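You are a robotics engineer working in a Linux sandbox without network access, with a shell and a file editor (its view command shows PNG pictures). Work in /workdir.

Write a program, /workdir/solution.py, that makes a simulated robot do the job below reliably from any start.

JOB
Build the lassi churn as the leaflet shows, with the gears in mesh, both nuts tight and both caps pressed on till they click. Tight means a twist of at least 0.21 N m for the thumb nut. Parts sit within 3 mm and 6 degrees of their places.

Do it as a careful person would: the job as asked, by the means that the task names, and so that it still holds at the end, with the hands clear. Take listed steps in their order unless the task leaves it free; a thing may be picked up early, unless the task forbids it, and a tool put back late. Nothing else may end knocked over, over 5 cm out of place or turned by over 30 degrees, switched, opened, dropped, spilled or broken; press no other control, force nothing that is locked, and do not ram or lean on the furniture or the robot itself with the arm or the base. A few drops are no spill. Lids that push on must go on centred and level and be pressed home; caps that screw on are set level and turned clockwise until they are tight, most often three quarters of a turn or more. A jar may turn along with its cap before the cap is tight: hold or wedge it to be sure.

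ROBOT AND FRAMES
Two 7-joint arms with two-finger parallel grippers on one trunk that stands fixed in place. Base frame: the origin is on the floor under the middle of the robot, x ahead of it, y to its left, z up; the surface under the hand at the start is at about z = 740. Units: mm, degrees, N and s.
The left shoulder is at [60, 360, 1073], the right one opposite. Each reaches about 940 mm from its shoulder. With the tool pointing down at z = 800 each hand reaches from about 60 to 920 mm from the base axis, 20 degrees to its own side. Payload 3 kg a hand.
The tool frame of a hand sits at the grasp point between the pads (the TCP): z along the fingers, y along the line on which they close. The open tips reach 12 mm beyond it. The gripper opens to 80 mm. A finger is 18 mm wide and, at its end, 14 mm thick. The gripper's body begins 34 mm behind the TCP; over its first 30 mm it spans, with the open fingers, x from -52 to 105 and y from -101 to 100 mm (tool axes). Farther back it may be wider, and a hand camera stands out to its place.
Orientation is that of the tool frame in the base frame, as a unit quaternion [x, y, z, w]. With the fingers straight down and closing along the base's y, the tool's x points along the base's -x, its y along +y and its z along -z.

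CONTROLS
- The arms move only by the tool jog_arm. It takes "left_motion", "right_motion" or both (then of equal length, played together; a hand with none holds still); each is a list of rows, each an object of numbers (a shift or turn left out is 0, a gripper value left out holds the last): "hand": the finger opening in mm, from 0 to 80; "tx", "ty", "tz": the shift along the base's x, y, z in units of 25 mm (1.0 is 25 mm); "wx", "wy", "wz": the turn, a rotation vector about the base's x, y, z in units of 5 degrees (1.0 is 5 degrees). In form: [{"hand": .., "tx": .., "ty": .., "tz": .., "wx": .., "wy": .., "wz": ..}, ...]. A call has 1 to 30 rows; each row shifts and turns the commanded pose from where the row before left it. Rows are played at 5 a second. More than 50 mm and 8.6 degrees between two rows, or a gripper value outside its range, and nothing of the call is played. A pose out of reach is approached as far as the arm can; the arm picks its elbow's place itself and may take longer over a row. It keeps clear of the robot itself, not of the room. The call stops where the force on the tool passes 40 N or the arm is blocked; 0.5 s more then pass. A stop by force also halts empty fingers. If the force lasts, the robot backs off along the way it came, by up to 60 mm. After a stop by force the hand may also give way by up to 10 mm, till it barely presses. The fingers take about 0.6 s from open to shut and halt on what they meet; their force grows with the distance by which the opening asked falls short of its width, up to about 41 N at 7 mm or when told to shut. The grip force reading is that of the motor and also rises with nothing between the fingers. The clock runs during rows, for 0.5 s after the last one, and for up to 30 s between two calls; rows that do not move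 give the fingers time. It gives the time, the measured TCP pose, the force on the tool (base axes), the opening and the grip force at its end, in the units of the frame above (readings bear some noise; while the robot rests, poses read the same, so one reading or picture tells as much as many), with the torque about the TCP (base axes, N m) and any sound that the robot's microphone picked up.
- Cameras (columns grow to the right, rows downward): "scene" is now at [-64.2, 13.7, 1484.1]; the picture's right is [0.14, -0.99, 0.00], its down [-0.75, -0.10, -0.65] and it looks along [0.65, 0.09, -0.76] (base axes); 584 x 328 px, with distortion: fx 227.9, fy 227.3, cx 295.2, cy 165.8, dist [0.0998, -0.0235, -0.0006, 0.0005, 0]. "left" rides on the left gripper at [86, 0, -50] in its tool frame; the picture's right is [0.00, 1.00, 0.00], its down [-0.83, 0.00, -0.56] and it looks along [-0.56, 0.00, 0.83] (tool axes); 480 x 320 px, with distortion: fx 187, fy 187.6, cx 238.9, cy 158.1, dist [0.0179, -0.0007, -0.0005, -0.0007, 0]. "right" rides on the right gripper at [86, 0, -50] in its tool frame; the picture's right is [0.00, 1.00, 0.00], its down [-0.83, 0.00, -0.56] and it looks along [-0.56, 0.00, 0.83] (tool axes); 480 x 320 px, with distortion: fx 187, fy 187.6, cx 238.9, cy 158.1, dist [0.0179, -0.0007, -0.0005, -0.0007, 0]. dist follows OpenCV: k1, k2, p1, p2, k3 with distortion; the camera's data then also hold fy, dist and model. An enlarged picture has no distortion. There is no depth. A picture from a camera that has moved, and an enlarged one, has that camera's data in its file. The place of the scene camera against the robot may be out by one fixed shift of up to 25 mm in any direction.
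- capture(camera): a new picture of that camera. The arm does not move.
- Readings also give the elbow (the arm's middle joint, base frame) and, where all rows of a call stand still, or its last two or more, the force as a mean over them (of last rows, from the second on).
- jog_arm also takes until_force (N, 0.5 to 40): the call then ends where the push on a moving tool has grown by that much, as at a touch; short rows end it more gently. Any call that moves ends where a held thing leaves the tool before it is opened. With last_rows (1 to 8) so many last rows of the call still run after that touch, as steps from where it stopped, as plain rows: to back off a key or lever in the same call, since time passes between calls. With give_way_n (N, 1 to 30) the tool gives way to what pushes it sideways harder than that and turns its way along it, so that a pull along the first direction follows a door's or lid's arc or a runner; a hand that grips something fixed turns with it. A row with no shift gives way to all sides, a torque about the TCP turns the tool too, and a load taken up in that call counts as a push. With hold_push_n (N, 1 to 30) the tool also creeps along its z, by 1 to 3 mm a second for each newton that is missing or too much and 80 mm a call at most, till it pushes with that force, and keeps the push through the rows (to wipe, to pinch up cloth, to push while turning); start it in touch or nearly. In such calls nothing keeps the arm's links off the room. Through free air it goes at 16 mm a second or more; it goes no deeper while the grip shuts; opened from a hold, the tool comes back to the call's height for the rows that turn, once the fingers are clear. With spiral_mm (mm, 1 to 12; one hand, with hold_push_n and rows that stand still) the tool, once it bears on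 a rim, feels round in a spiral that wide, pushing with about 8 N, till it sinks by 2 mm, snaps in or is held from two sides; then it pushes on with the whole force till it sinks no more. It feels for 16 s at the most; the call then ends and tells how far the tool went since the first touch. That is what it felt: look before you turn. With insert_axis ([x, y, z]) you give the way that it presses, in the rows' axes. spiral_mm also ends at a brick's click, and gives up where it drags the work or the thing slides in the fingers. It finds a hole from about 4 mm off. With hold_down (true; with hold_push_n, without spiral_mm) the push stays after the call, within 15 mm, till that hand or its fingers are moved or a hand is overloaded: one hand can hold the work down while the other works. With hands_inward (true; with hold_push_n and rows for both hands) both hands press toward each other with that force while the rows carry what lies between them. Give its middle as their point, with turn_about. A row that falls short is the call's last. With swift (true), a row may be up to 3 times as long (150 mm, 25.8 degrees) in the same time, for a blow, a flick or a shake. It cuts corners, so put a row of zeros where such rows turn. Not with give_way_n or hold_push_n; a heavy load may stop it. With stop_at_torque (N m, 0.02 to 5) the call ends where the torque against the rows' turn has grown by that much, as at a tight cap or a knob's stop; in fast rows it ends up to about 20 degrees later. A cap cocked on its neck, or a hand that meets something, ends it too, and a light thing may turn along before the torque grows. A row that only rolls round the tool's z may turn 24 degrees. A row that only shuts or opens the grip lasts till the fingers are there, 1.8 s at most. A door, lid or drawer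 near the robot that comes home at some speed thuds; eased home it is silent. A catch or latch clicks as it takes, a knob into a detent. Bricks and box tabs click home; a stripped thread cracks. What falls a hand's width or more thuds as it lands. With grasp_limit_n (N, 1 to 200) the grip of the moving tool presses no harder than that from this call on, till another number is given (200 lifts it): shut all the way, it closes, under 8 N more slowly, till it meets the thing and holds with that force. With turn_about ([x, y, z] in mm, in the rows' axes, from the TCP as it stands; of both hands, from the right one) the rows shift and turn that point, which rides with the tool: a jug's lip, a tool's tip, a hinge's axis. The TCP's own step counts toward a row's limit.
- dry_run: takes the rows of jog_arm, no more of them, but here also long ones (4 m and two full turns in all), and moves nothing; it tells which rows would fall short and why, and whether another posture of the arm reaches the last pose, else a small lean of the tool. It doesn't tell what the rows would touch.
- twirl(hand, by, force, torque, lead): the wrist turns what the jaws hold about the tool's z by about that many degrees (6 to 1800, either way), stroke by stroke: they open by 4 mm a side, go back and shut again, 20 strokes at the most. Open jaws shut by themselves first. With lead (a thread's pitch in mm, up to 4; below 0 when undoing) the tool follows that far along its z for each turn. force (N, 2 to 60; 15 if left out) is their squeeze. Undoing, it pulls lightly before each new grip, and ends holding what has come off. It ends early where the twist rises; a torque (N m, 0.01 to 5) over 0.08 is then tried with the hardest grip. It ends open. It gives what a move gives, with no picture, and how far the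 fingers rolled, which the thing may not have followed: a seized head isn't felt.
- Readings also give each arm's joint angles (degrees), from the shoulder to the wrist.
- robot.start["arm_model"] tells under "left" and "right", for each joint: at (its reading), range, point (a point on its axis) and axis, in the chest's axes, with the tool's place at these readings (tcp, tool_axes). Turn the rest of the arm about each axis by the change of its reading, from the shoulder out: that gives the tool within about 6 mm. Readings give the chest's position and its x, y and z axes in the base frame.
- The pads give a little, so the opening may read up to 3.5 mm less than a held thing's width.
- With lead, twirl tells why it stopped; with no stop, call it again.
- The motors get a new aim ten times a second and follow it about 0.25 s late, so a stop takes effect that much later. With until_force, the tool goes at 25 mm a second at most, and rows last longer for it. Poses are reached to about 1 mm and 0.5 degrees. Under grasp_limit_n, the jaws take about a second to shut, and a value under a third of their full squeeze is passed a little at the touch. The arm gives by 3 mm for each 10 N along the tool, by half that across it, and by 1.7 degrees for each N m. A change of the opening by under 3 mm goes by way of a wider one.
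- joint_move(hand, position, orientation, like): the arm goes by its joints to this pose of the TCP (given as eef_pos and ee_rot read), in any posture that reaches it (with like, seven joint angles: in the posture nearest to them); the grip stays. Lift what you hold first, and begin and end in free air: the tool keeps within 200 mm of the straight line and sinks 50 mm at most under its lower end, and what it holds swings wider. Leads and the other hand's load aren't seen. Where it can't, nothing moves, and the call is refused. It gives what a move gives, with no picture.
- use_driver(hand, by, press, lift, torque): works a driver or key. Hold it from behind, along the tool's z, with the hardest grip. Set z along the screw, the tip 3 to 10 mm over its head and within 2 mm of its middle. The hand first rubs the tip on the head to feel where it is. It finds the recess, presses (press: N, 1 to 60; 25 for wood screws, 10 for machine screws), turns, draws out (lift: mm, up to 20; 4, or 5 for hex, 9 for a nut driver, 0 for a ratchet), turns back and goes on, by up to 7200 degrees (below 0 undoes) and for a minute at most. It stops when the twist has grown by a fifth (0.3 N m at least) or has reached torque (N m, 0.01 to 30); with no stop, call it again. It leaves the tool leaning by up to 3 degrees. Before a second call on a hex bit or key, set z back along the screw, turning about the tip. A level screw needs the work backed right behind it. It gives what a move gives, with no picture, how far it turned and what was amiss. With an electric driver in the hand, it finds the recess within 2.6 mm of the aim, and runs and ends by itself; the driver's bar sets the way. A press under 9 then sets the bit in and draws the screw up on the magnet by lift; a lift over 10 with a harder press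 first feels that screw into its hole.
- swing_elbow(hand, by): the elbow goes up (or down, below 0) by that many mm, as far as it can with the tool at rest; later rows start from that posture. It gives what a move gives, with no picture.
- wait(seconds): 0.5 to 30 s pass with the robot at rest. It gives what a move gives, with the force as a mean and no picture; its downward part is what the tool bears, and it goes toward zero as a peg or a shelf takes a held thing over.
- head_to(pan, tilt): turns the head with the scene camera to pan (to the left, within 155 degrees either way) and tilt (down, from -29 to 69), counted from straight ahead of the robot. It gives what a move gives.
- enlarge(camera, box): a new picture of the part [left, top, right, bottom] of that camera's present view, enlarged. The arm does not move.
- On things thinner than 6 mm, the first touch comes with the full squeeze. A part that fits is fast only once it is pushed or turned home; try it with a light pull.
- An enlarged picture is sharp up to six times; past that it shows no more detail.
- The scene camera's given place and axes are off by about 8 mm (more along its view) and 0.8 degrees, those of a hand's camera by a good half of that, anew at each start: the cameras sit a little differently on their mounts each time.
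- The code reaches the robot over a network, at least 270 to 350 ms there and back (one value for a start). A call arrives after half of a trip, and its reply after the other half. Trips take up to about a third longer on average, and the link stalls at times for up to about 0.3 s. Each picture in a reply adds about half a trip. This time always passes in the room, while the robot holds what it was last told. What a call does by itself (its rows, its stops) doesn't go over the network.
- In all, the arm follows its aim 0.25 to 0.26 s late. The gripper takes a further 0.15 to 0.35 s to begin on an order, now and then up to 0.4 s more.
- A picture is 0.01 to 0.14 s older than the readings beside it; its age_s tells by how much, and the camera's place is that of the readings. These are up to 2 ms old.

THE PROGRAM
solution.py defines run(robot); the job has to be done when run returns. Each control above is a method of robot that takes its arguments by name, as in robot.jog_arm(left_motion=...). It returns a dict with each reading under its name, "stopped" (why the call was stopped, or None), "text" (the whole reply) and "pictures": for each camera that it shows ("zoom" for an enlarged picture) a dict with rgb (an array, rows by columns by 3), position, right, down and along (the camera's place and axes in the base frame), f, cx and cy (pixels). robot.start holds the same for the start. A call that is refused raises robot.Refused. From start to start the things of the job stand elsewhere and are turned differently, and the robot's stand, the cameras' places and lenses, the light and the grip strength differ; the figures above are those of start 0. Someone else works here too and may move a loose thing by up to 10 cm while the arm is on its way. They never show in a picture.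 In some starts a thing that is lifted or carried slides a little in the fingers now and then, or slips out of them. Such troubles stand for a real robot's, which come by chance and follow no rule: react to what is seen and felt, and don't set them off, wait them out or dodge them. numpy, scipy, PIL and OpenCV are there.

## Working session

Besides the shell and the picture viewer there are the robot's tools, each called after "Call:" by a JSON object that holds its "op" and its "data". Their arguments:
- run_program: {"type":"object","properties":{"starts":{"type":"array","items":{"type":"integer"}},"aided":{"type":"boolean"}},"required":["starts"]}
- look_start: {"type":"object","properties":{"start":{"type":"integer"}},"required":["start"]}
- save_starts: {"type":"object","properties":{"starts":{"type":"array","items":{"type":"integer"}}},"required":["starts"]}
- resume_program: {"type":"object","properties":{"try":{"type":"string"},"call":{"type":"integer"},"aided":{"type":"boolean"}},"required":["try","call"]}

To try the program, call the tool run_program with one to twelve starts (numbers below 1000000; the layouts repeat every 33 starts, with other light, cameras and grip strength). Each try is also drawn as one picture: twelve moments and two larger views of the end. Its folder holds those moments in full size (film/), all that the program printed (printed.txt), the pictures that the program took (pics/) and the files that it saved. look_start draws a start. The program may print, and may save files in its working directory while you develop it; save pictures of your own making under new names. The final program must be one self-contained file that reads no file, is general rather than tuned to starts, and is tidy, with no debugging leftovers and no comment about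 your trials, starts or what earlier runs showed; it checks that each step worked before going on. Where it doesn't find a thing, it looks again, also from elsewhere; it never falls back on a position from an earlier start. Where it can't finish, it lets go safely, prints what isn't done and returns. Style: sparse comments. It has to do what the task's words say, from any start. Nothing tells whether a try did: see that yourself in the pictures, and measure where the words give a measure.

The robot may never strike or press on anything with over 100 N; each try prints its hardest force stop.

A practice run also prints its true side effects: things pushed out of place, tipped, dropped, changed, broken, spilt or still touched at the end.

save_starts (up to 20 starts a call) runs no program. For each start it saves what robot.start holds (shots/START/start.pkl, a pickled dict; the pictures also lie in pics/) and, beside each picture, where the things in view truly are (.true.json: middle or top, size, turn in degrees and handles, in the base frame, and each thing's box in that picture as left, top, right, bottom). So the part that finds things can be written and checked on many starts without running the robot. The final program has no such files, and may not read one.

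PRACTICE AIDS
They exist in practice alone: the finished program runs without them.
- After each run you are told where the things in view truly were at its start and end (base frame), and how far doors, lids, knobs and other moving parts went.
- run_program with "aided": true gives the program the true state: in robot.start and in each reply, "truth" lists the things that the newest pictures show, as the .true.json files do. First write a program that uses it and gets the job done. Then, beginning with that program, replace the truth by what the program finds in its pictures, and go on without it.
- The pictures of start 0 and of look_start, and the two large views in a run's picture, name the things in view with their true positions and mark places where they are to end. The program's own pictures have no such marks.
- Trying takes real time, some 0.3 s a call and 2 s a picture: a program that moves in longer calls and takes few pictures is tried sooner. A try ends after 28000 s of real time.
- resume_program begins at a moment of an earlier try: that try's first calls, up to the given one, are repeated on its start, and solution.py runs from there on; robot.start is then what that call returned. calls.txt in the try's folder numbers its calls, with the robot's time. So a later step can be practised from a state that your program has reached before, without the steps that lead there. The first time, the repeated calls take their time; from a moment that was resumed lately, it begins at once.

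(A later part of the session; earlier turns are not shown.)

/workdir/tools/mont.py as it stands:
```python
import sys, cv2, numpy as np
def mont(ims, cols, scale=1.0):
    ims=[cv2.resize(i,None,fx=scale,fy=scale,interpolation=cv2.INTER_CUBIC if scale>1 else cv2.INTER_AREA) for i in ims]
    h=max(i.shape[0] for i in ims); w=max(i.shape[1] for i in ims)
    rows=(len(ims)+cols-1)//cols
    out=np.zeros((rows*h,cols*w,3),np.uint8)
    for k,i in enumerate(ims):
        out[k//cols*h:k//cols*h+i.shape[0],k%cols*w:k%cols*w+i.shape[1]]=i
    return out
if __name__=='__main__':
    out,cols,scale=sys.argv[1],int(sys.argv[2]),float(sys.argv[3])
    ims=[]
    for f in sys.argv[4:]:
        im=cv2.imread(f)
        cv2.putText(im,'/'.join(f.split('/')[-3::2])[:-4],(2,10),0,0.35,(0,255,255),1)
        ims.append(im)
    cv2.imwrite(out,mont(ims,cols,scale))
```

```bash
cd /workdir && cat tools/common.py tools/mock.py tools/mockall tools/ed.py tools/n tools/show.py dev/e5.py; nproc; free -g; ls runs
```

```text
import sys,glob,pickle,time,os
sys.path.insert(0,'/workdir/tools')
from mont import mont
for f in sorted(glob.glob('/workdir/src/*.py')): exec(compile(open(f).read(),f,'exec'))
np.set_printoptions(precision=2,suppress=True,linewidth=200)
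def overlay(view,shape,T,cover=None,text='',gain=1.3,im=None):
    if im is None: im=np.clip(255*(view.rgb[...,::-1]/255.)**(1/gain),0,255).astype(np.uint8).copy()
    c=(view.fingers+(cover or Shape())).placed(inverse(T)) if cover is not False else None
    tr=Trace(view,shape,inverse(view.camera)@T,c)
    for p,w in zip(tr.pixels,tr.weight): im[int(round(p[1])),int(round(p[0]))]=(0,255,0) if w>.7 else (255,255,0)
    cv2.putText(im,text,(2,12),0,.42,(0,255,255))
    return im
def xmount(x): return MOUNT@pose(x[:3],x[3:])
M0={'right':xmount(np.array([3.882,3.984,1.295,-0.543,-0.359,0.236])),'left':xmount(np.array([-2.231,-4.016,2.617,0.474,0.021,-0.053]))}
def padcal(E,side):
    vs=[View(e['pic'],MOUNT,80) for e in E if e['side']==side and e['tag'] in('padl','padr')]
    for v in vs: v.camera=MOUNT; v.fingers=Shape()
    T,s=locate(vs,open_pads(),np.eye(4),[8,8,8,.3,.3,.3],(16,14,16),step=1.5)
    return inverse(T)@MOUNT
def survey_views(d):
    E=pickle.load(open(d+'/pics.pkl','rb'))
    M={s:padcal(E,s) for s in('left','right')}
    return [View(e['pic'],M[e['side']],80) for e in E if e['tag']=='survey'],E
NAMES={'churn base':'base','churn pot':'pot','churn shaft':'shaft','paddle wheel':'wheel','paddle spacer':'spacer','pot lid':'lid','pillar':'pillar','bridge':'bridge','shaft bush':'bush','axle collar':'collar','small gear':'pinion','crank gear':'crank','thumb nut':'nut'}
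def truths(E):
    out={}
    for e in E:
        for t in e.get('truth') or []:
            if t['name'] in NAMES and not any(k[0]==NAMES[t['name']] and abs(k[1]-t['centre'][0])+abs(k[2]-t['centre'][1])<8 for k in out): out[(NAMES[t['name']],*t['centre'][:2])]=t['yaw']
    return out
def surveys():
    for d,(ps,tr) in pickle.load(open('/workdir/view/surveys.pkl','rb')).items():
        yield d,[View(p,m,80) for p,m in ps],tr
def note(*a,**k): pass
class Log:
    def __init__(s,d):
        s.d=d=d if '/' in d else glob.glob(f'/workdir/runs/{d}')[0]; s.L=pickle.load(open(d+'/log.pkl','rb')); s.fits=s.L['fits']
        s.files=sorted(glob.glob(d+'/pics/*_zoom.png'),key=lambda f:int(os.path.basename(f).split('_')[0]))[-len(s.L['views']):]
    def view(s,i):
        e=s.L['views'][i]; v=View(dict(e['pic'],rgb=cv2.imread(s.files[i])[...,::-1].copy()),e['mount'],e['opening']); v.e=e; return v
    def fit(s,i):
        f=s.fits[i]; return [s.view(j) for j in f['views']],Shape(f['edges'],f['solids']),Shape((),f['cover']),f
def dimfit(fn,m,groups,reaches=(4,3,2,1.2,.8,.5,.4),msig=5):
    """groups: (views,T,spread,cover); fits shape dims m and the poses"""
    m0=m=np.array(m,float); X=np.zeros((len(groups),6)); n=len(m)
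    for reach in reaches:
        sh=fn(m); dP=[(fn(m+.01*np.eye(n)[k]).edges[:,:3]-sh.edges[:,:3])/.01 for k in range(n)]
        from scipy.spatial import cKDTree; tree=cKDTree(sh.edges[:,:3])
        sig=np.concatenate([np.zeros(n)+msig]+[np.maximum(g[2],1e-4) for g in groups]); N=np.diag(sig**-2.); b=-np.r_[m-m0,X.ravel()]/sig**2; sup=[]
        for gi,(views,T0,spread,cover) in enumerate(groups):
            P=lambda x:pose(T0[:3,3]+x[:3],turn(x[3:])@T0[:3,:3])
            for v in views:
                C=inverse(v.camera); T=C@P(X[gi]); tr=Trace(v,sh,T,(v.fingers+(cover or Shape())).placed(inverse(P(X[gi]))))
                if len(tr.points)<8: continue
                idx=tree.query(tr.points)[1]; w=max(reach*tr.scale,2+reach); off,tru=tr.snap(w)
                J=[v.pixels(carry(T,tr.points+.01*d[idx])) for d in dP]+[v.pixels(carry(C@P(X[gi]+.01*e),tr.points)) for e in np.eye(6)]
                J=((np.array(J)-tr.pixels)*tr.normals).sum(-1).T/.01; W=.15*tr.weight*tru/(1+(2.5*off/w)**2); ii=np.r_[0:n,n+6*gi:n+6*gi+6]
                N[np.ix_(ii,ii)]+=J.T*W@J; b[ii]+=J.T*W@off; sup.append(tr.weight@(tru*(abs(off)<.7*w))/tr.weight.sum())
        d=np.linalg.solve(N,b); m=m+d[:n]; X+=d[n:].reshape(-1,6)
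    print('m',m,'+-',np.sqrt(np.diag(np.linalg.inv(N)))[:n],'support',np.round(np.mean(sup),2),np.round(np.min(sup),2)); return m,X
"""mock.py starts... : kinematic dry run with clearance report"""
exec(open('/workdir/tools/common.py').read())
np.set_printoptions(precision=0)
LAY=pickle.load(open('/workdir/view/layouts.pkl','rb')); V='-v' in sys.argv
def note(*a,quiet=False):
    if V or a[0] in('TROUBLE','set down') or a[0]=='grasp' and a[-1]>35 and sys._getframe(2).f_code.co_name=='fetch' or a[0]=='   vantage' and a[1]>7: print(' ',*a,CUR[0] if a[0]!='grasp' else '')
def log_view(*a): pass
CUR=['']
def checkpoint(b): CUR[0]=[p.kind for p in b.parts if not p.fitted][0]
def restore(b): return True
def locate(views,shape,guess,*a,**k):
    f=sys._getframe(1); p=f.f_locals.get('part')
    if f.f_code.co_name=='sight' and p.kind in KEYED: guess=upright(guess[:3,3],p.true_yaw)
    v=views[-1]; tr=Trace(v,shape,inverse(v.camera)@guess,(v.fingers+(k.get('cover') or (a[4] if len(a)>4 else None) or Shape())).placed(inverse(guess)))
    if tr.weight.sum()<13: print('  few edges',f.f_code.co_name,CUR[0],round(tr.weight.sum()))
    return guess,.9
def survey(s): raise SystemError
Churn.survey=survey
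class R:
    class Refused(Exception): pass
    def __init__(s,n):
        s.start=pickle.load(open(f'/workdir/shots/{n}/start.pkl','rb')); s.st=dict(s.start); s.t=70; s.worst={}; s.calls=0
    def get(s,side): return pose(s.st[side+'_eef_pos'],Rotation.from_quat(s.st[side+'_ee_rot']).as_matrix())
    def put(s,arm,T):
        s.st[arm.side+'_eef_pos']=T[:3,3]; s.st[arm.side+'_ee_rot']=Rotation.from_matrix(T[:3,:3]).as_quat(); s.st[arm.side+'_joint angles']=[0]*6+[arm.sign*arm.twist(T)-45]
    def bad(s,key,v): s.worst[CUR[0],key]=min(s.worst.get((CUR[0],key),99),round(float(v)))
    def jog_arm(s,**k):
        s.st.pop('heard',None); s.st['stopped']=None; s.calls+=1
        for arm in s.b.arms:
            rows=k.get(arm.side+'_motion',[]); T=s.get(arm.side); s.t+=.2*len(rows)+(1.2 if rows else 0)
            for r in rows:
                d=25*np.array([r['tx'],r['ty'],r['tz']]); w=5*np.array([r['wx'],r['wy'],r['wz']]); assert length(d)<50 and length(w)<8.6,(d,w)
                T=pose(T[:3,3]+d,turn(w)@T[:3,:3])
                if 'hand' in r:
                    f=sys._getframe(3); s.st[arm.side+'_opening']=r['hand'] or f.f_locals['hold'].width
                if arm.stretch(T)>715: s.bad('stretch',715-arm.stretch(T))
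                if arm.stretch(T)<225: s.bad('fold',arm.stretch(T)-225)
                if abs(arm.twist(T))>155: s.bad('twist',155-abs(arm.twist(T)))
                cur=[p for p in s.b.parts if not p.fitted][:1]
                cl=s.b.cloud(T[:3,3],arm.load,*cur); cl=cl[length((cl-T[:3,3])[:,:2])>(0 if length(d)>25 else 34)]
                c=clearance(T,s.st[arm.side+'_opening'],cl)
                if c<7: s.bad('hand',c)
                c=arm.forearm_clearance(T,cl)
                if c<10: s.bad('arm',c)
                if arm.load and length(d)>8 and (len(cl:=cl[length((cl-s.b.base.at())[:,:2])>150])):
                    c=length(cl[:,None]-carry(T@arm.held,arm.load.shape.cloud[::9])).min()
                    if c<12: s.bad('load',c)
            s.put(arm,T)
        if k.get('until_force',0)>20: s.st['heard']='snap'
        return dict(s.st)
    def twirl(s,hand,**k):
        arm=s.b.arms[hand=='right']; s.put(arm,at_height(s.get(hand),TABLE+148+15.5)); s.t+=170
        return dict(s.st,stopped='the twist at the wrist rose to the torque asked for')
    def enlarge(s,camera,box):
        C=s.get(camera)@MOUNT; z=480/(box[2]-box[0]); s.t+=.55; s.calls+=1
        return dict(s.st,pictures=dict(zoom=dict(rgb=np.zeros((320,480,3),np.uint8),f=187.3*z,cx=(239-box[0])*z,cy=(158-box[1])*z,position=C[:3,3],right=C[:3,0],down=C[:3,1],along=C[:3,2])))
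for n in [int(a) for a in sys.argv[1:] if a[0]!='-']:
    t=time.time(); r=R(n); b=r.b=Churn(r); P,b.leaflets=LAY[n]; print('start',n)
    for p,(T,y) in zip(b.parts,P): p.pose,p.true_yaw=T,y
    b.holder=b.shaft.pose; b.base.fitted=True; b.done=1; CUR[0]='init'
    move_both(b.arms,[a.rest for a in b.arms]); r.worst={}
    try: b.build(); b.park()
    except (Trouble,SystemError) as e: print('  FAILED',e)
    print('  time',round(r.t),'calls',r.calls,'cpu',round(time.time()-t),' '.join(f'{k[0]}/{k[1]}:{v}' for k,v in r.worst.items()))
#!/bin/bash
cd /workdir; export OMP_NUM_THREADS=1; python3 tools/mock.py 0 1 2 3 4 5 6 7 > /tmp/m1 2>&1 & python3 tools/mock.py 8 9 10 11 12 13 14 18 > /tmp/m2 2>&1; wait; cat /tmp/m1 /tmp/m2 | sed 's/  */ /g' | cut -c1-200
import glob
def rep(a,b,n=1):
    fs=[f for f in sorted(glob.glob('/workdir/src/*.py')) if a in open(f).read()]
    assert len(fs)==1,(len(fs),a)
    s=open(fs[0]).read(); assert s.count(a)==n or n==0,(s.count(a),a); open(fs[0],'w').write(s.replace(a,b))
def redef(name,new):
    """replace the def (function or method) of that name"""
    import re
    hits=[(f,m) for f in sorted(glob.glob('/workdir/src/*.py')) for m in re.finditer(r'^( *)def '+name+r'\(',open(f).read(),re.M)]
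    assert len(hits)==1,(name,len(hits))
    f,m=hits[0]; s=open(f).read(); ind=len(m.group(1))
    e=re.compile(r'\n+(?= {0,%d}\S)|\n*\Z'%ind).search(s,m.end())
    new=new.strip('\n')
    open(f,'w').write(s[:m.start()]+new+s[e.start():] if new else s[:m.start()].rstrip('\n')+s[e.start():])
#!/bin/bash
# n run [from-call] [lines]
grep -v '^\. ' /workdir/runs/$1/notes.txt | awk -v f=${2:-0} '{c=substr($1,2)+0} /^\[/{on=(c>=f)} on' | grep -v '^  ' | head -${3:-200} | sed 's/  */ /g; s/\.0,/,/g; s/\.0\]/]/g' | cut -c1-170
"""show.py run cols scale items...  (item: N or N-M fit, vN view)"""
exec(open('/workdir/tools/common.py').read())
G=Log(sys.argv[1]); ims=[]
for a in sys.argv[4:]:
    if '_start' in a: G=Log(a); continue
    r=[int(x) for x in a.lstrip('v').split('-')]
    for i in range(r[0],r[-1]+1):
        if a[0]=='v':
            if i<len(G.files): im=np.clip(255*(G.view(i).rgb[...,::-1]/255.)**(1/1.3),0,255).astype(np.uint8).copy(); cv2.putText(im,f'v{i}',(2,12),0,.42,(0,255,255)); ims.append(im)
        elif i<len(G.fits):
            vs,sh,cov,f=G.fit(i)
            ims+=[overlay(v,sh,f['T'],cov,f"{i} v{j} {f['tag']} {f['s']:.2f}") for v,j in zip(vs,f['views'])]
cv2.imwrite('/workdir/view/a.png',mont(ims,int(sys.argv[2]),float(sys.argv[3])))
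def _truth_now(kind, near):
    for v in _L['views'][::-1][:12]:
        ts = [t for t in v['truth'] or [] if _N.get(t['name']) == kind and 'centre' in t]
        for t in ts: yield t
def _build(self):
    self.prepare()
    rng = np.random.default_rng(int(abs(self.base.at()[0] * 1000 + self.base.at()[1])))
    kinds = ['shaft', 'pillar', 'nut', 'blue cap', 'red cap', 'bush', 'pinion', 'wheel'] + list(rng.permutation(['spacer', 'collar', 'crank', 'pot', 'lid', 'bridge'])[:4])
    kinds = list(rng.permutation(kinds))
    Bench.chart_parts = lambda self, chart: None
    for group in range(0, 12, 4):
        done = []
        for kind in kinds[group:group + 4]:
            part = self.part(kind); part.staged = True
            try:
                seats = [upright((550, 0, 900), y) for y in range(0, 360, 30)]
                arm, hold, _ = self.choose_grasp(part, seats)
                self.travel(arm, arm.within_reach(shifted(self.aloft(arm, part.pose @ hold.tool), 15 * UP)), 80)
                if not self.sight(arm, part, 12, KEYED.get(part.kind, (0,))): continue
                arm, hold, _ = self.choose_grasp(part, seats)
                self.pick(arm, part, hold)
                h, lean = rng.uniform(10, 130), rng.uniform(3, 12 if part.look.spread > 45 or kind == 'shaft' else 45)
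                goal = arm.within_reach(shifted(arm.aim, h * UP) @ pose(rotation=(0, lean, 0)))
                arm.move(shifted(arm.aim, h * UP), goal)
                arm.load = None
                arm.grip(80); arm.grip(80)
                note('DROP', kind, part.home[:3, 3], round(h), round(lean))
                part.pose = None; done.append(part)
            except Trouble as e:
                note('TROUBLE', e)
                if part.pose is None and part.home is not None: done.append(part)
                for a in self.arms:
                    if a.load: a.load = None; a.grip(80); done.append(part); part.pose = None
            for a in self.arms: self.rise(a)
        n0 = len(_L['views'])
        self.survey()
        _L.setdefault('surveys', []).append((n0, [(self.parts.index(p), p.home) for p in done], _pk.dumps(_state(self))))
        spots = []
        for part in done:
            twins = [p.at()[:2] for p in self.others() if p.kind == part.kind]
            ts = [t for t in _truth_now(part.kind, None) if all(length(np.array(t['centre'][:2]) - q) > 12 for q in twins)]
            if ts: spots.append((part, ts[0]))
            else: note('GONE', part.kind)
        for part, t in spots:
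            c = np.array(t['centre']); arm = self.arms[int(c[1] < 60)]
            n0 = len(_L['views'])
            try:
                for twist in (-55, 0, 55):
                    yaw = bearing(c - arm.shoulder) + twist
                    self.travel(arm, arm.within_reach(self.aloft(arm, tool_at(c - 60 * heading(yaw), yaw))), 80)
                    arm.look(c, max(part.look.spread, part.height / 2) + 18)
            except Trouble as e: note('TROUBLE', e); continue
            note('LANDED', part.kind, part.home[:2, 3], c, c[:2] - part.home[:2, 3], t['tilt'], t['foot_top_z'])
            _L.setdefault('drops', []).append((part.kind, n0, t))
Churn.build = _build
2
               total        used        free      shared  buff/cache   available
Mem:               3           0           3           0           0           3
Swap:              0           0           0
002_start1
003_start0
004_start0
006_start0
007_start0
008_start0
008_start11
008_start18
008_start5
009_start1
009_start10
009_start12
009_start13
009_start14
009_start2
009_start3
009_start4
009_start6
009_start7
009_start8
009_start9
010_start0
011_start0
012_start0
013_start0
014_start0
015_start1
015_start5
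015_start8
015_start9
016_start10
016_start11
016_start13
016_start14
016_start18
016_start42
016_start5
016_start8
017_start0
017_start12
017_start15
017_start2
017_start3
017_start4
017_start6
017_start7
```

```bash
cd /workdir && cat dev/e2.py; cat runs/006_start0/printed.txt | head -60
```

```text
def run(robot):
    b=Bot(robot); L,R=b.left,b.right
    L.go([450,500,1050])
    R.go([450,-170,900],down(0)); R.say('go')
    for i in range(3): R.by([0,0,0]); R.say('zero')
    for i in range(4): R.by([0.3,0,0]); R.say('+0.3x')
    for i in range(4): R.by([-0.3,0,0]); R.say('-0.3x')
    for i in range(3): R.by([0,1,0]); R.say('+1y')
    for i in range(3): R.by([0,-1,0]); R.say('-1y')
    for i in range(2): R.by([0,0,-20]); R.say('-20z')
    R.by([0,0,-20],step=2); R.say('-20z slow')
    R.by([0,0,60]); R.say('+60z')
    R.by([0,100,0]); R.say('+100y')
    b.call('wait',seconds=1); R.say('wait')
    R.by([0,-100,0]); R.say('-100y')
    R.by([0,0,0],[0,0,0.5]); R.say('+.5 deg')
    R.by([0,0,0],[0,0,-0.5]); R.say('-.5 deg')
    r=robot.dry_run(right_motion=[dict(tx=19,tz=-5)]); print(r['text']); print({k:v for k,v in r.items() if k not in b.known})
    r=robot.dry_run(right_motion=[dict(tx=2,tz=-1),dict(wz=36)]); print(r['text']); print({k:v for k,v in r.items() if k not in b.known})
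    r=robot.dry_run(right_motion=[dict(tx=2,tz=-1),dict(wz=-36)]); print(r['text']); print({k:v for k,v in r.items() if k not in b.known})
    P=np.array([426,-172,750.])
    for yaw,off,z,tilt in ((0,(0,0),800,(0,0)),(0,(-70,0),800,(0,0)),(0,(0,-70),800,(0,0)),(0,(0,0),900,(0,0)),(0,(0,0),810,(15,0)),(0,(0,0),810,(0,20)),(80,(0,0),800,(0,0)),(80,(-70,0),820,(0,0)),(160,(0,0),800,(0,0)),(160,(-40,50),800,(0,0)),(160,(0,0),900,(0,0)),(40,(0,0),775,(0,0)),(-80,(0,0),800,(0,0)),(-80,(-40,-50),800,(0,0))):
        Q=down(yaw)@Rot.from_euler('xy',tilt,degrees=True).as_matrix()
        p=np.r_[P[:2],z]+down(yaw)@[off[0],off[1],0]
        R.go(p,Q); R.say(f'{yaw} {np.round(p,1)}'); print(b.last['right_joint angles'],b.last["right joints allow a turn about the tool's z of"])
        R.zoom(P,30)
    R.go([426,-200,900],down(0))
    for o in (80,40,20,0):
        R.grip(o); R.say('grip'); R.shot()
        R.zoom(R.p+R.R@[0,o/2+5,4],k=4)
    b.save()
go t 5.6 p [ 449.5 -169.6  899.5] rv [-0.11 -0.   -0.11] F [-0.7 -0.1 -0.2] T [-0.02 -0.01 -0.01] open 79.7 gf 0.0 {}
zero t 6.7 p [ 450.4 -169.9  899.6] rv [0. 0. 0.] F [ 0.2  0.4 -0.5] T [ 0.    0.01 -0.03] open 79.7 gf 0.1 {'left_mean force': [0.03, -0.25, 0.02], 'right_mean force': [-0.05, 0.03, 0.3]}
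zero t 7.7 p [ 450.4 -169.9  899.6] rv [0. 0. 0.] F [ 0.4 -0.4 -0.1] T [-0.03 -0.02 -0.01] open 79.7 gf 0.0 {'left_mean force': [-0.06, -0.03, 0.07], 'right_mean force': [-0.12, 0.1, -0.03]}
zero t 8.8 p [ 450.4 -169.9  899.6] rv [0. 0. 0.] F [-0.7  0.1  0. ] T [ 0.   -0.03 -0.07] open 79.7 gf 0.0 {'left_mean force': [-0.13, -0.27, 0.08], 'right_mean force': [-0.13, -0.14, -0.07]}
+0.3x t 9.9 p [ 450.4 -169.9  899.6] rv [0. 0. 0.] F [-0.3  0.  -0.4] T [-0.01 -0.02 -0.02] open 79.7 gf 0.1 {}
+0.3x t 11.0 p [ 451.2 -169.9  899.6] rv [0. 0. 0.] F [-0.4 -0.4  0.4] T [ 0.02 -0.01  0.01] open 79.7 gf 0.0 {}
+0.3x t 12.0 p [ 451.2 -169.8  899.6] rv [0. 0. 0.] F [ 0.2 -0.2  0.7] T [ 0.   -0.03  0.01] open 79.7 gf 0.1 {}
+0.3x t 13.1 p [ 451.2 -169.8  899.6] rv [0. 0. 0.] F [-0.1 -0.6  0.1] T [ 0.    0.   -0.01] open 79.7 gf 0.0 {}
-0.3x t 14.2 p [ 451.2 -169.8  899.6] rv [0. 0. 0.] F [-0.6 -0.1  0. ] T [-0.03  0.01  0.  ] open 79.7 gf 0.1 {}
-0.3x t 15.3 p [ 451.2 -169.8  899.6] rv [0. 0. 0.] F [-0.5  0.5 -0.1] T [-0.01  0.03 -0.01] open 79.7 gf 0.0 {}
-0.3x t 16.3 p [ 451.2 -169.8  899.6] rv [0. 0. 0.] F [ 0.4  0.8 -0.3] T [ 0.    0.   -0.03] open 79.7 gf 0.2 {}
-0.3x t 17.4 p [ 450.1 -170.1  899.7] rv [0. 0. 0.] F [ 0.3 -0.4 -0.1] T [-0.01  0.04  0.02] open 79.7 gf 0.0 {}
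+1y t 18.5 p [ 450.2 -168.9  899.8] rv [0. 0. 0.] F [0.4 0.4 0.9] T [ 0.   -0.01  0.02] open 79.7 gf 0.0 {}
+1y t 19.6 p [ 450.1 -168.1  899.5] rv [0. 0. 0.] F [0.3 0.2 1.2] T [ 0.03 -0.04 -0.03] open 79.7 gf 0.0 {}
+1y t 20.7 p [ 450.9 -166.7  899.5] rv [0. 0. 0.] F [ 0.4  0.4 -0.3] T [ 0.    0.01 -0.01] open 79.7 gf 0.0 {}
-1y t 21.8 p [ 451.1 -168.   899.5] rv [0. 0. 0.] F [ 0.3 -0.6  0.6] T [ 0.    0.02 -0.02] open 79.7 gf 0.1 {}
-1y t 22.9 p [ 450.1 -169.   899.6] rv [0. 0. 0.] F [ 0.   0.4 -0.1] T [-0.04 -0.01  0.02] open 79.7 gf 0.0 {}
-1y t 24.0 p [ 450.3 -170.   899.6] rv [0. 0. 0.] F [1.1 0.  0.7] T [ 0.01 -0.01 -0.02] open 79.7 gf 0.0 {}
-20z t 25.1 p [ 450.5 -169.6  880.1] rv [0. 0. 0.] F [ 0.1  0.7 -0.1] T [ 0.04  0.02 -0.01] open 79.7 gf 0.1 {}
-20z t 26.2 p [ 450.3 -169.4  859.2] rv [0. 0. 0.] F [ 0.4 -0.5  0.3] T [ 0.    0.   -0.01] open 79.7 gf 0.1 {}
-20z slow t 29.0 p [ 450.4 -170.   839.5] rv [0. 0. 0.] F [-1.  -0.9  0.5] T [ 0.04  0.   -0.02] open 79.7 gf 0.1 {}
+60z t 30.4 p [ 449.9 -169.8  899. ] rv [ 0.    0.   -0.11] F [ 0.2  0.3 -0.7] T [-0.01  0.02  0.01] open 79.7 gf 0.0 {}
+100y t 31.9 p [449.9 -70.8 899.1] rv [-0.23  0.11 -0.11] F [-1.1 -0.6  0.1] T [ 0.08  0.02 -0.02] open 79.7 gf 0.1 {}
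wait t 33.9 p [449.8 -70.7 899.2] rv [0. 0. 0.] F [ 0.7 -0.9 -0.1] T [ 0.01 -0.02 -0.04] open 79.7 gf 0.1 {'left_mean force': [-0.14, 0.22, -0.02], 'right_mean force': [0.0, 0.01, -0.04]}
-100y t 35.5 p [ 450.5 -170.8  899.6] rv [ 0.11  0.   -0.11] F [0.1 0.9 0.3] T [ 0.   -0.01 -0.01] open 79.7 gf 0.1 {}
+.5 deg t 36.6 p [ 450.6 -170.6  899.6] rv [0.   0.   0.46] F [ 0.8 -0.5 -0.1] T [0.02 0.01 0.01] open 79.7 gf 0.1 {}
-.5 deg t 37.6 p [ 450.6 -170.6  899.6] rv [ 0.    0.   -0.11] F [ 0.2 -0.5 -0.7] T [ 0.   -0.02  0.01] open 79.7 gf 0.1 {}
right hand would fall short: row 1 (row 1: the arm is stretched; short by 87.0 mm and 0.0 degrees; no clear posture reaches the last pose from here)
{'right hand would fall short': 'row 1 (row 1: the arm is stretched; short by 87.0 mm and 0.0 degrees; no clear posture reaches the last pose from here)'}
every row is in reach
{'every row is in reach': ''}
right hand would fall short: row 2 (row 2: joint 7 at its end (1 is at the shoulder); short by 0.0 mm and 35.0 degrees; another posture of the arm reaches the last pose)
{'right hand would fall short': 'row 2 (row 2: joint 7 at its end (1 is at the shoulder); short by 0.0 mm and 35.0 degrees; another posture of the arm reaches the last pose)'}
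0 [ 426. -172.  800.] t 40.3 p [ 426.9 -170.7  800. ] rv [0. 0. 0.] F [-0.1 -0.2 -0.3] T [-0.02  0.    0.01] open 79.7 gf 0.1 {}
[13.8, 14.0, 11.1, 152.6, -11.2, 14.0, 35.4] [140.0, -280.0]
0 [ 496. -172.  800.] t 42.0 p [ 496.7 -172.   799.7] rv [0.   0.23 0.  ] F [0.6 0.1 0.4] T [-0.06  0.03  0.01] open 79.7 gf 0.0 {}
[11.1, 20.1, 10.4, 141.0, -10.5, 19.6, 30.8] [140.0, -280.0]
0 [ 426. -242.  800.] t 44.0 p [ 424.  -242.5  800.1] rv [ 0.11 -0.11 -0.  ] F [ 1.2  0.4 -0.8] T [ 0.   -0.02 -0.02] open 79.7 gf 0.1 {}
[5.5, 11.0, 10.1, 158.2, -9.5, 11.0, 24.7] [150.0, -270.0]
0 [ 426. -172.  900.] t 46.1 p [ 425.1 -171.7  900.6] rv [-0.11 -0.   -0.11] F [ 0.7 -0.4  0.4] T [ 0.01  0.03 -0.01] open 79.7 gf 0.1 {}
[9.0, -5.3, 18.8, 154.1, 3.1, 31.0, 25.2] [90.0, -230.0]
0 [ 426. -172.  810.] t 48.1 p [ 427.  -172.   809.6] rv [-15.06   0.13   0.1 ] F [-0.9  0.5  0.4] T [-0.01 -0.02 -0.01] open 79.7 gf 0.0 {}
[11.8, 13.9, 15.9, 146.5, -33.7, 31.8, 58.0] [60.0, -290.0]
0 [ 426. -172.  810.] t 50.3 p [ 426.5 -172.3  810.4] rv [ 0.04 19.92  0.24] F [-0.6  0.5  0. ] T [ 0.02 -0.01 -0.02] open 79.7 gf 0.0 {}
[-3.5, 17.9, 26.7, 141.0, -0.3, 41.3, 23.4] [100.0, -270.0]
80 [ 426. -172.  800.] t 53.9 p [ 426.  -172.1  799.8] rv [-0.13 -0.34 79.77] F [ 0.1 -0.3 -0.1] T [-0.01  0.03 -0.05] open 79.7 gf 0.0 {}
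[-8.1, 16.3, 29.0, 151.9, -29.5, 15.5, -31.4] [220.0, -200.0]
80 [ 438.2 -103.1  820. ] t 55.7 p [ 438.4 -103.   820.7] rv [ 0.29  0.35 80.02] F [ 0.7 -1.1 -0.2] T [-0.02  0.01  0.04] open 79.7 gf 0.1 {}
[-3.2, 17.9, 33.4, 143.9, -25.2, 23.5, -27.7] [210.0, -210.0]
160 [ 426. -172.  800.] t 59.2 p [ 426.3 -171.9  798.9] rv [ -0.41  -0.3  160.42] F [0.2 0.4 0.3] T [-0.04 -0.03 -0.03] open 79.7 gf 0.1 {}
[-25.7, 21.3, 43.7, 149.9, -45.3, 20.0, -101.0] [300.0, -120.0]
160 [ 371.3 -205.3  800. ] t 61.0 p [ 371.4 -205.8  799.7] rv [  0.     0.   159.61] F [-0.4  0.4 -0.1] T [0.   0.05 0.01] open 79.7 gf 0.1 {}
[-30.2, 13.2, 45.3, 161.2, -45.3, 13.2, -100.8] [300.0, -130.0]
160 [ 426. -172.  900.] t 63.6 p [ 425.3 -169.7  901.5] rv [2.1000e-01 1.5000e-01 1.5996e+02] F [ 0.7 -0.2  0.3] T [-0.03  0.02  0.03] open 79.7 gf 0.1 {}
[-39.3, -12.8, 70.2, 153.1, 21.8, 33.3, -148.0] [300.0, -70.0]
40 [ 426. -172.  775.] t 68.0 p [ 427.1 -175.5  775.4] rv [ 0.19  0.18 39.73] F [-0.1 -0.4  0.2] T [0.   0.02 0.02] open 79.7 gf 0.1 {}
[-89.3, -34.2, 128.2, 145.8, 67.9, 28.7, -60.7] [180.0, -170.0]
-80 [ 426. -172.  800.] t 72.5 p [ 425.2 -172.3  798.3] rv [-1.000e-02 -1.600e-01 -8.002e+01] F [ 0.2 -0.2  0.2] T [ 0.    0.02 -0.01] open 79.7 gf 0.1 {}
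[-73.9, -43.0, 113.4, 146.4, 73.7, 40.5, 57.7] [60.0, -300.0]
-80 [ 383.7 -220.1  800. ] t 74.4 p [ 383.8 -220.7  800.7] rv [ 7.000e-02 -9.000e-02 -7.977e+01] F [ 0.1 -1.5 -0.5] T [-0.01  0.04 -0.04] open 79.7 gf 0.1 {}
```

```bash
cd /workdir && for r in runs/016_start5 runs/016_start13 runs/016_start18 runs/017_start*; do echo $r; grep -h -E "unwind|unwound|stop:|TROUBLE" $r/notes.txt | sed 's/  */ /g' | cut -c1-190 | head -14; done
```

```text
runs/016_start5
[240 670s] unwind right [-34.6 5. 60.4 130.1 -5.9 47.7 -40.1]
[241 673s] unwound [ 13.7 2.5 11.9 130.1 -0.5 47.6 -44.3] [ 0.2 -0.1 -0.2]
[269 906s] unwind left [-30.2 0.1 52.8 133.2 -0.2 46.6 -17.3]
[270 909s] unwound [-30.2 -0.1 52.7 133.3 0.1 46.6 -17.5] [0.5 0. 0.3]
[323 1027s] unwind left [-24.2 -16.1 48.6 145.1 16.7 47.2 -71.4]
[324 1030s] unwound [ 26.4 -10.9 -2.1 146. -0.9 44.9 -58. ] [ 0.2 -0.3 -0.5]
runs/016_start13
[170 312s] unwind right [ -5.3 65.5 60.9 53.1 -52.7 77.7 -0.6]
[171 315s] unwound [ 27.9 52.4 -10.3 53.8 10.5 68.7 -21.4] [0. 0. 0.]
[198 370s] stop: stopped in row 9 (left hand): the held thing left the tool; the commanded pose is now the measured one short [-193.4 -71.3 -4. ] F [ 0. -0.3 2.4] [ -1.9 33.8 30.2 87.8 -18.6
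[198 370s] TROUBLE the bridge slipped out of the fingers
[284 700s] unwind left [ 3.3 54.5 49.8 64.7 -39.7 76.8 -31.3]
[285 702s] unwound [ 26.8 44.1 8. 66.6 -5.9 69.5 -45.1] [0.6 0. 0.5]
[399 1061s] TROUBLE the crank does not show in the fingers as it should
[402 1061s] TROUBLE the crank does not show in the fingers as it should
runs/016_start18
[152 286s] unwind right [-15.7 64. 69. 64.9 -57.4 84.3 -27.7]
[153 288s] unwound [ 8.4 44. 18.6 68.7 -13.7 69.3 -43.2] [ 0.6 -0.1 0.4]
[370 1028s] unwind left [ 28.8 55.1 -22.4 48.5 43. 79.4 -92.5]
[371 1030s] unwound [ 12. 53.5 12.5 50.3 14.2 73.2 -84.3] [0.4 0.1 0.4]
runs/017_start0
[115 231s] stop: short [ -8.1 -5.8 -14. ] F [ 0.2 -0.4 0.1] [ 11.8 -87.6 -62.6 173.9 -62.7 90.4 -15.2]
[116 233s] unwind left [ 13.2 -86.3 -51.2 169.5 -51. 92.7 -16.7]
[117 235s] unwound [-18.5 -62.8 -24.2 173.8 -23.4 68.4 -42.7] [ 0.2 -0.2 -0.2]
[118 236s] stop: short [ -2.3 -2.1 -21.1] F [0.3 1.9 0.2] [ 13.1 -93.4 -62.2 173.9 -62.5 96.1 -17. ]
[118 236s] TROUBLE the left hand did not get to its place
runs/017_start12
[81 163s] TROUBLE the fingers met something on their way to the red cap
runs/017_start15
[154 308s] TROUBLE the spacer is no longer where it was
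[256 498s] stop: short [-1.4 -1.6 29.3] F [-0.7 0.8 -0.3] [163.6 -84.4 -88.4 67.7 -90.8 108.8 -19.2]
[257 499s] stop: short [-393.4 448. 157.2] F [-0.9 -0.2 0.5] [163.9 -80.4 -92.3 66.9 -85.6 106.9 -19.3]
[260 506s] stop: short [-393.4 447.7 147.4] F [ 0.2 -0.3 0.8] [163.8 -79.6 -91.9 66.8 -85.1 107.5 -19.5]
runs/017_start2
[143 267s] TROUBLE the red cap is no longer where it was
[222 416s] stop: stopped in row 7 (right hand): the force on the tool passed its limit at 40 N (the readings are from after the stop); the commanded pose is now the measured one short [ 0.6 
[222 416s] TROUBLE the right hand did not get to its place
[241 464s] stop: stopped in row 7 (left hand): the force on the tool passed its limit at 40 N (the readings are from after the stop); the commanded pose is now the measured one short [ -1.9 
[241 464s] TROUBLE the fingers met something on their way to the spacer
runs/017_start3
[54 101s] TROUBLE the bush is no longer where it was
[58 111s] stop: stopped in row 6 (right hand): the force on the tool passed its limit at 40 N (the readings are from after the stop); the commanded pose is now the measured one short [ 0.7 0
[58 111s] TROUBLE the right hand did not get to its place
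[138 261s] stop: stopped in row 7 (right hand): the force on the tool passed its limit at 40 N (the readings are from after the stop); the commanded pose is now the measured one short [ 1.5 
[138 261s] TROUBLE the right hand did not get to its place
[205 381s] TROUBLE no hand can get at the spacer
runs/017_start4
[42 85s] TROUBLE the pinion is no longer where it was
[226 430s] stop: stopped in row 10 (right hand): the held thing left the tool; the commanded pose is now the measured one short [ 0. 0.9 -1. ] F [-0.1 0.8 -0.4] [-99.1 -76.3 92.8 113.3 55.1 
[226 430s] TROUBLE the nut slipped out of the fingers
runs/017_start6
[41 75s] TROUBLE the pinion is no longer where it was
runs/017_start7
[152 290s] TROUBLE the nut slipped out of the fingers
[153 291s] stop: stopped in row 1 (left hand): the held thing left the tool; the commanded pose is now the measured one short [ 0.8 -0.6 161.6] F [ 0.1 0.6 -0.3] [ 144.7 -64.6 -113.9 120.5 -
```

```bash
cd /workdir && cat tools/joints.py tools/rep.py; python3 - <<'E'
import pickle
s=pickle.load(open('/workdir/shots/0/start.pkl','rb'))
for k,v in s['arm_model']['right'].items(): print(k,v)
for k,v in s['arm_model']['left'].items(): print(k,v)
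print([k for k in s])
E
```

```text
import pickle,sys,numpy as np
L=pickle.load(open(f'/workdir/runs/{sys.argv[1]}/log.pkl','rb')); s=sys.argv[2]; a,b=int(sys.argv[3]),int(sys.argv[4]); last=None
for c,n,kw,r in L['replies']:
    if a<=c<=b and s+'_eef_pos' in r:
        q=np.array(r[s+'_joint angles'])
        if last is None or abs(q-last).max()>(float(sys.argv[5]) if len(sys.argv)>5 else 15): print(c,n[:5],np.round(r[s+'_eef_pos']).astype(int),np.round(q).astype(int),np.round(r[s+'_elbow']).astype(int)); last=q
import pickle,sys
L=pickle.load(open(f'/workdir/runs/{sys.argv[1]}/log.pkl','rb'))
a,b=int(sys.argv[2]),int(sys.argv[3])
for c,n,kw,r in L['replies']:
    if a<=c<=b:
        print(c,n,kw,{k:v for k,v in r.items() if k!='text' and (len(sys.argv)<5 or not k.startswith(('left' if sys.argv[4]=='right' else 'right'))) and not any(x in k for x in('chest','head','elbow','joint','ee_rot'))})
at [-0.31, -5.06, 0.19, 123.43, 0.02, 61.63, -0.12]
range [[-164.0, 164.0], [-99.0, 99.0], [-164.0, 164.0], [6.0, 174.0], [-164.0, 164.0], [-33.0, 179.0], [-209.0, 119.0]]
point [[60.0, -360.0, 0.0], [60.0, -360.0, 0.0], [32.1, -359.9, 314.8], [114.3, -360.0, 322.0], [491.4, -360.8, 212.2], [491.4, -360.8, 212.2], [579.4, -361.0, 105.2]]
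axis [[0.0, 0.0, 1.0], [0.0054, 1.0, 0.0], [-0.0882, 0.0005, 0.9961], [0.0021, 1.0, -0.0003], [0.8799, -0.002, -0.4752], [0.0022, 1.0, 0.0], [-0.0001, 0.0, -1.0]]
slides [False, False, False, False, False, False, False]
tcp [579.4, -361.0, 5.2]
tool_axes [[-1.0, 0.0002, 0.0001], [0.0002, 1.0, 0.0], [-0.0001, 0.0, -1.0]]
at [21.58, -9.9, 5.74, 128.45, 1.12, 61.4, 26.69]
range [[-164.0, 164.0], [-99.0, 99.0], [-164.0, 164.0], [6.0, 174.0], [-164.0, 164.0], [-33.0, 179.0], [-209.0, 119.0]]
point [[60.0, 360.0, 0.0], [60.0, 360.0, 0.0], [9.5, 380.0, 311.3], [81.6, 342.6, 325.4], [417.4, 171.9, 214.0], [417.4, 171.9, 214.0], [496.0, 132.3, 107.0]]
axis [[0.0, 0.0, -1.0], [0.3678, 0.9299, 0.0], [0.1598, -0.0632, -0.9851], [0.4576, 0.889, 0.0172], [-0.7844, 0.3945, 0.4786], [0.4494, 0.8933, 0.0001], [-0.0001, 0.0, 1.0]]
slides [False, False, False, False, False, False, False]
tcp [496.0, 132.3, 7.0]
tool_axes [[-1.0, 0.0002, -0.0001], [0.0002, 1.0, 0.0], [0.0001, 0.0, -1.0]]
['stopped', 'text', 'clock', 'left_eef_pos', 'left_ee_rot', 'left_ft_force', 'left_wrist_torque', 'left_opening', 'left_gripper_force', 'left_joint angles', 'left_elbow', 'right_eef_pos', 'right_ee_rot', 'right_ft_force', 'right_wrist_torque', 'right_opening', 'right_gripper_force', 'right_joint angles', 'right_elbow', 'chest position', 'chest axes', 'head pan, tilt', 'pictures', 'arm_model']
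```

```bash
cd /workdir && grep -v "survey" runs/017_start3/notes.txt | awk '{c=substr($1,2)+0} c>=40 && c<=60' | sed 's/  */ /g' | cut -c1-260; echo; grep -v "survey" runs/017_start3/notes.txt | awk '{c=substr($1,2)+0} c>=130 && c<=140' | sed 's/  */ /g' | cut -c1-300; echo;  grep -v "survey" runs/017_start2/notes.txt | awk '{c=substr($1,2)+0} c>=215 && c<=242' | sed 's/  */ /g' | cut -c1-300
```

```text
[40 79s] fit10 sight pillar [ 560.2 -117.5 740. ] 0.0 tilt 0.0 d [-0.8 -0. 0. ] 0.86 ([560.0, -118.0, 796.0], [740.0, 852.0], -4.0, 0)
[40 79s] grasp pillar right [ 560.2 -117.5 849. 0. 0. 70. ] 28 50 (0, 0) 0.0
[42 82s] fit11 sight pillar [ 560.3 -117.3 740.1] 0.0 tilt 0.0 d [0.1 0.2 0. ] 0.87 ([560.0, -118.0, 796.0], [740.0, 852.0], -4.0, 0)
[44 87s] gripped pillar 26.5 [1. 0.3 0. ]
[45 87s] fit12 inspect pillar [ 561.1 -115.5 740. ] -0.0 tilt 0.8 d [ 0.4 2.8 -0.2] 0.81 ([560.0, -118.0, 796.0], [740.0, 852.0], -4.0, 0)
[45 87s] held pillar [-1.5 -0. 0.2] [-0.3 -0.7 -0. ] 0.81 26.5
[48 93s] MOVED pillar [ 555. -129. 858.] [ 550. -142. 796.] -4.0 2
[49 94s] DROP pillar [ 560.3 -117.3 740.1] 36 13
[50 95s] grasp bush right [570. -63.5 764.5 0. 0. 80. ] 23 45 (0, 0) 0.0
[52 98s] fit13 sight bush [569.4 -63.6 740. ] 0.0 tilt 0.0 d [-0.6 -0.1 -0. ] 0.84 ([569.0, -64.0, 749.0], [740.0, 759.0], -5.0, 0)
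[52 98s] grasp bush right [569.4 -63.6 764.5 0. 0. 80. ] 23 45 (0, 0) 0.0
[54 101s] fit14 sight bush [565.2 -68. 740. ] 0.0 tilt 0.0 d [-4.2 -4.4 0. ] 0.11 ([569.0, -64.0, 749.0], [740.0, 759.0], -5.0, 0)
[54 101s] TROUBLE the bush is no longer where it was
[55 105s] grasp nut right [ 586.5 -174.5 755.5 0. 0. 60. ] 28 50 (0, 0) 0.0
[57 108s] fit15 sight nut [ 584.4 -175. 740. ] 0.0 tilt 0.0 d [-2.1 -0.5 0. ] 0.89 ([584.0, -176.0, 747.0], [740.0, 755.0], -170.0, 0)
[57 108s] grasp nut right [ 584.4 -175. 755.5 0. 0. 60. ] 28 50 (0, 0) 0.0
[58 111s] stop: stopped in row 6 (right hand): the force on the tool passed its limit at 40 N (the readings are from after the stop); the commanded pose is now the measured one short [ 0.7 0. -73.6] F [-1.1 -1.1 5.7] [-47.1 50.2 69.6 121.4 -60. 55.8 -2.6]
[58 111s] TROUBLE the right hand did not get to its place
[59 113s] grasp blue cap right [ 801. -123.5 755.8 0. -6. 0. ] 18 40 (6, 0) 13.8

[130 244s] fit27 inspect crank [ 689.4 -264.7 740.6] -138.1 tilt 0.4 d [ 0.3 0.3 -0.1] 0.76 ([689.0, -265.0, 767.0], [740.0, 794.0], -138.0, 0)
[130 244s] held crank [-0.6 -0.2 0.1] [-0.1 0.4 -0.3] 0.76 21.2
[133 251s] MOVED crank [ 689. -264. 882.] [ 650. -302. 767.] -161.0 0
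[133 251s] reply jog_arm {'heard': 'thud'}
[134 252s] DROP crank [ 689.9 -264.7 740.1] 90 24
[135 254s] grasp pinion right [ 478.5 -120.5 763.5 0. 0. 80. ] 22 44 (0, 0) 0.0
[137 257s] fit28 sight pinion [ 476.9 -120.7 740. ] 155.2 tilt 0.0 d [-1.6 -0.2 0. ] 0.83 ([477.0, -121.0, 750.0], [740.0, 760.0], -25.0, 0)
[137 257s] grasp pinion right [ 476.9 -120.7 763.5 0. 0. 85.2] 22 44 (0, 0) 0.0
[138 261s] stop: stopped in row 7 (right hand): the force on the tool passed its limit at 40 N (the readings are from after the stop); the commanded pose is now the measured one short [ 1.5 0.7 -19.4] F [-0.1 -0.1 1.9] [-96.6 -27.5 132. 138.2 42.2 29.9 -84.9]
[138 261s] TROUBLE the right hand did not get to its place

[217 404s] MOVED nut [380. 66. 747.] [478. 28. 747.] -29.0 180
[217 404s] reply jog_arm {'heard': 'thud'}
[218 405s] MOVED nut [478. 28. 747.] [380. 66. 747.] 166.0 0
[218 405s] MOVED nut [380. 66. 747.] [478. 28. 747.] -29.0 180
[218 405s] DROP nut [435.6 62.4 740.3] 72 15
[219 408s] MOVED nut [478. 28. 747.] [380. 66. 747.] 166.0 0
[219 408s] MOVED nut [380. 66. 747.] [478. 28. 747.] -29.0 180
[219 408s] grasp bush right [ 703.5 -266. 764.5 0. 0. 50. ] 23 45 (0, 0) 0.0
[220 412s] MOVED nut [478. 28. 747.] [380. 66. 747.] 166.0 0
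[220 412s] MOVED nut [380. 66. 747.] [478. 28. 747.] -29.0 180
[221 412s] MOVED nut [478. 28. 747.] [380. 66. 747.] 166.0 0
[221 412s] MOVED nut [380. 66. 747.] [478. 28. 747.] -29.0 180
[221 412s] fit38 sight bush [ 702.1 -266. 740. ] 0.0 tilt 0.0 d [-1.4 0. 0. ] 0.83 ([703.0, -267.0, 749.0], [740.0, 759.0], 156.0, 0)
[221 412s] grasp bush right [ 702.1 -266. 764.5 0. 0. 50. ] 23 45 (0, 0) 0.0
[222 416s] MOVED nut [478. 28. 747.] [380. 66. 747.] 166.0 0
[222 416s] MOVED nut [380. 66. 747.] [478. 28. 747.] -29.0 180
[222 416s] stop: stopped in row 7 (right hand): the force on the tool passed its limit at 40 N (the readings are from after the stop); the commanded pose is now the measured one short [ 0.6 0.3 -6.7] F [-1.2 -0.7 1. ] [-45.7 70.2 67. 98.7 -72.1 65.6 -4.9]
[222 416s] TROUBLE the right hand did not get to its place
[223 419s] MOVED nut [478. 28. 747.] [380. 66. 747.] 166.0 0
[223 419s] MOVED nut [380. 66. 747.] [478. 28. 747.] -29.0 180
[223 419s] grasp collar right [ 615. -113. 755.4 16.9 -6.2 70. ] 24 46 (18, 0) 28.0
[224 424s] MOVED nut [478. 28. 747.] [380. 66. 747.] 166.0 0
[224 424s] MOVED nut [380. 66. 747.] [478. 28. 747.] -29.0 180
[225 424s] MOVED nut [478. 28. 747.] [380. 66. 747.] 166.0 0
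[225 424s] MOVED nut [380. 66. 747.] [478. 28. 747.] -29.0 180
[225 424s] fit39 sight collar [ 615.3 -112.2 740. ] 0.0 tilt 0.0 d [ 0.3 0.8 -0. ] 0.79 ([616.0, -113.0, 744.0], [740.0, 748.0], -73.0, 0)
[225 424s] grasp collar left [ 615.3 -112.2 754.9 11.8 2.1 -80. ] 24 46 (-12, 0) 29.2
[226 432s] MOVED nut [478. 28. 747.] [380. 66. 747.] 166.0 0
[226 432s] MOVED nut [380. 66. 747.] [478. 28. 747.] -29.0 180
[227 438s] MOVED nut [478. 28. 747.] [380. 66. 747.] 166.0 0
[227 438s] MOVED nut [380. 66. 747.] [478. 28. 747.] -29.0 180
[228 438s] MOVED nut [478. 28. 747.] [380. 66. 747.] 166.0 0
[228 438s] MOVED nut [380. 66. 747.] [478. 28. 747.] -29.0 180
[228 438s] fit40 sight collar [ 615.1 -113.5 739.9] 0.0 tilt 0.0 d [-0.2 -1.3 -0.1] 0.75 ([616.0, -113.0, 744.0], [740.0, 748.0], -73.0, 0)
[229 441s] MOVED nut [478. 28. 747.] [380. 66. 747.] 166.0 0
[229 441s] MOVED nut [380. 66. 747.] [478. 28. 747.] -29.0 180
[230 444s] MOVED nut [478. 28. 747.] [380. 66. 747.] 166.0 0
[230 444s] MOVED nut [380. 66. 747.] [478. 28. 747.] -29.0 180
[230 444s] gripped collar 22.4 [ 0.4 0. -1.4]
[231 444s] MOVED nut [478. 28. 747.] [380. 66. 747.] 166.0 0
[231 444s] MOVED nut [380. 66. 747.] [478. 28. 747.] -29.0 180
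[231 444s] fit41 inspect collar [ 615.8 -113. 740.9] -0.4 tilt 0.6 d [-0.7 3. -0.8] 0.78 ([616.0, -113.0, 744.0], [740.0, 748.0], -73.0, 0)
[231 444s] held collar [ 2.7 -0.1 1.4] [0.1 0.5 0.3] 0.78 22.4
[232 446s] MOVED nut [478. 28. 747.] [380. 66. 747.] 166.0 0
[232 446s] MOVED nut [380. 66. 747.] [478. 28. 747.] -29.0 180
[233 448s] MOVED nut [478. 28. 747.] [380. 66. 747.] 166.0 0
[233 448s] MOVED nut [380. 66. 747.] [478. 28. 747.] -29.0 180
[234 450s] MOVED collar [570. -67. 815.] [572. -70. 766.] -75.0 0
[234 450s] MOVED nut [478. 28. 747.] [380. 66. 747.] 166.0 0
[234 450s] MOVED nut [380. 66. 747.] [478. 28. 747.] -29.0 180
[235 451s] MOVED nut [478. 28. 747.] [380. 66. 747.] 166.0 0
[235 451s] MOVED nut [380. 66. 747.] [478. 28. 747.] -29.0 180
[235 451s] DROP collar [ 615.1 -113.5 739.9] 43 30
[236 454s] MOVED nut [478. 28. 747.] [380. 66. 747.] 166.0 0
[236 454s] MOVED nut [380. 66. 747.] [478. 28. 747.] -29.0 180
[236 454s] grasp spacer left [663. 478. 754. 0. 0. -30.] 20 42 (0, 0) 0.0
[237 458s] MOVED nut [478. 28. 747.] [380. 66. 747.] 166.0 0
[237 458s] MOVED nut [380. 66. 747.] [478. 28. 747.] -29.0 180
[238 458s] MOVED nut [478. 28. 747.] [380. 66. 747.] 166.0 0
[238 458s] MOVED nut [380. 66. 747.] [478. 28. 747.] -29.0 180
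[238 458s] fit42 sight spacer [664.2 479.4 740. ] 0.0 tilt 0.0 d [ 1.2 1.4 -0. ] 0.87 ([665.0, 480.0, 746.0], [740.0, 752.0], 79.0, 0)
[238 458s] grasp spacer left [664.2 479.4 754. 0. 0. -30. ] 20 42 (0, 0) 0.0
[239 462s] MOVED nut [478. 28. 747.] [380. 66. 747.] 166.0 0
[239 462s] MOVED nut [380. 66. 747.] [478. 28. 747.] -29.0 180
[240 462s] MOVED nut [478. 28. 747.] [380. 66. 747.] 166.0 0
[240 462s] MOVED nut [380. 66. 747.] [478. 28. 747.] -29.0 180
[240 462s] fit43 sight spacer [664.7 479.1 740. ] 0.0 tilt 0.0 d [ 0.5 -0.3 -0. ] 0.89 ([665.0, 480.0, 746.0], [740.0, 752.0], 79.0, 0)
[241 464s] MOVED nut [478. 28. 747.] [380. 66. 747.] 166.0 0
[241 464s] MOVED nut [380. 66. 747.] [478. 28. 747.] -29.0 180
[241 464s] stop: stopped in row 7 (left hand): the force on the tool passed its limit at 40 N (the readings are from after the stop); the commanded pose is now the measured one short [ -1.9 -0.9 -20. ] F [ 0. -0.9 0.6] [ 22. 45.9 -33.6 108.3 40. 37.5 -66.4]
[241 464s] TROUBLE the fingers met something on their way to the spacer
[242 468s] MOVED nut [478. 28. 747.] [380. 66. 747.] 166.0 0
[242 468s] MOVED nut [380. 66. 747.] [478. 28. 747.] -29.0 180
```

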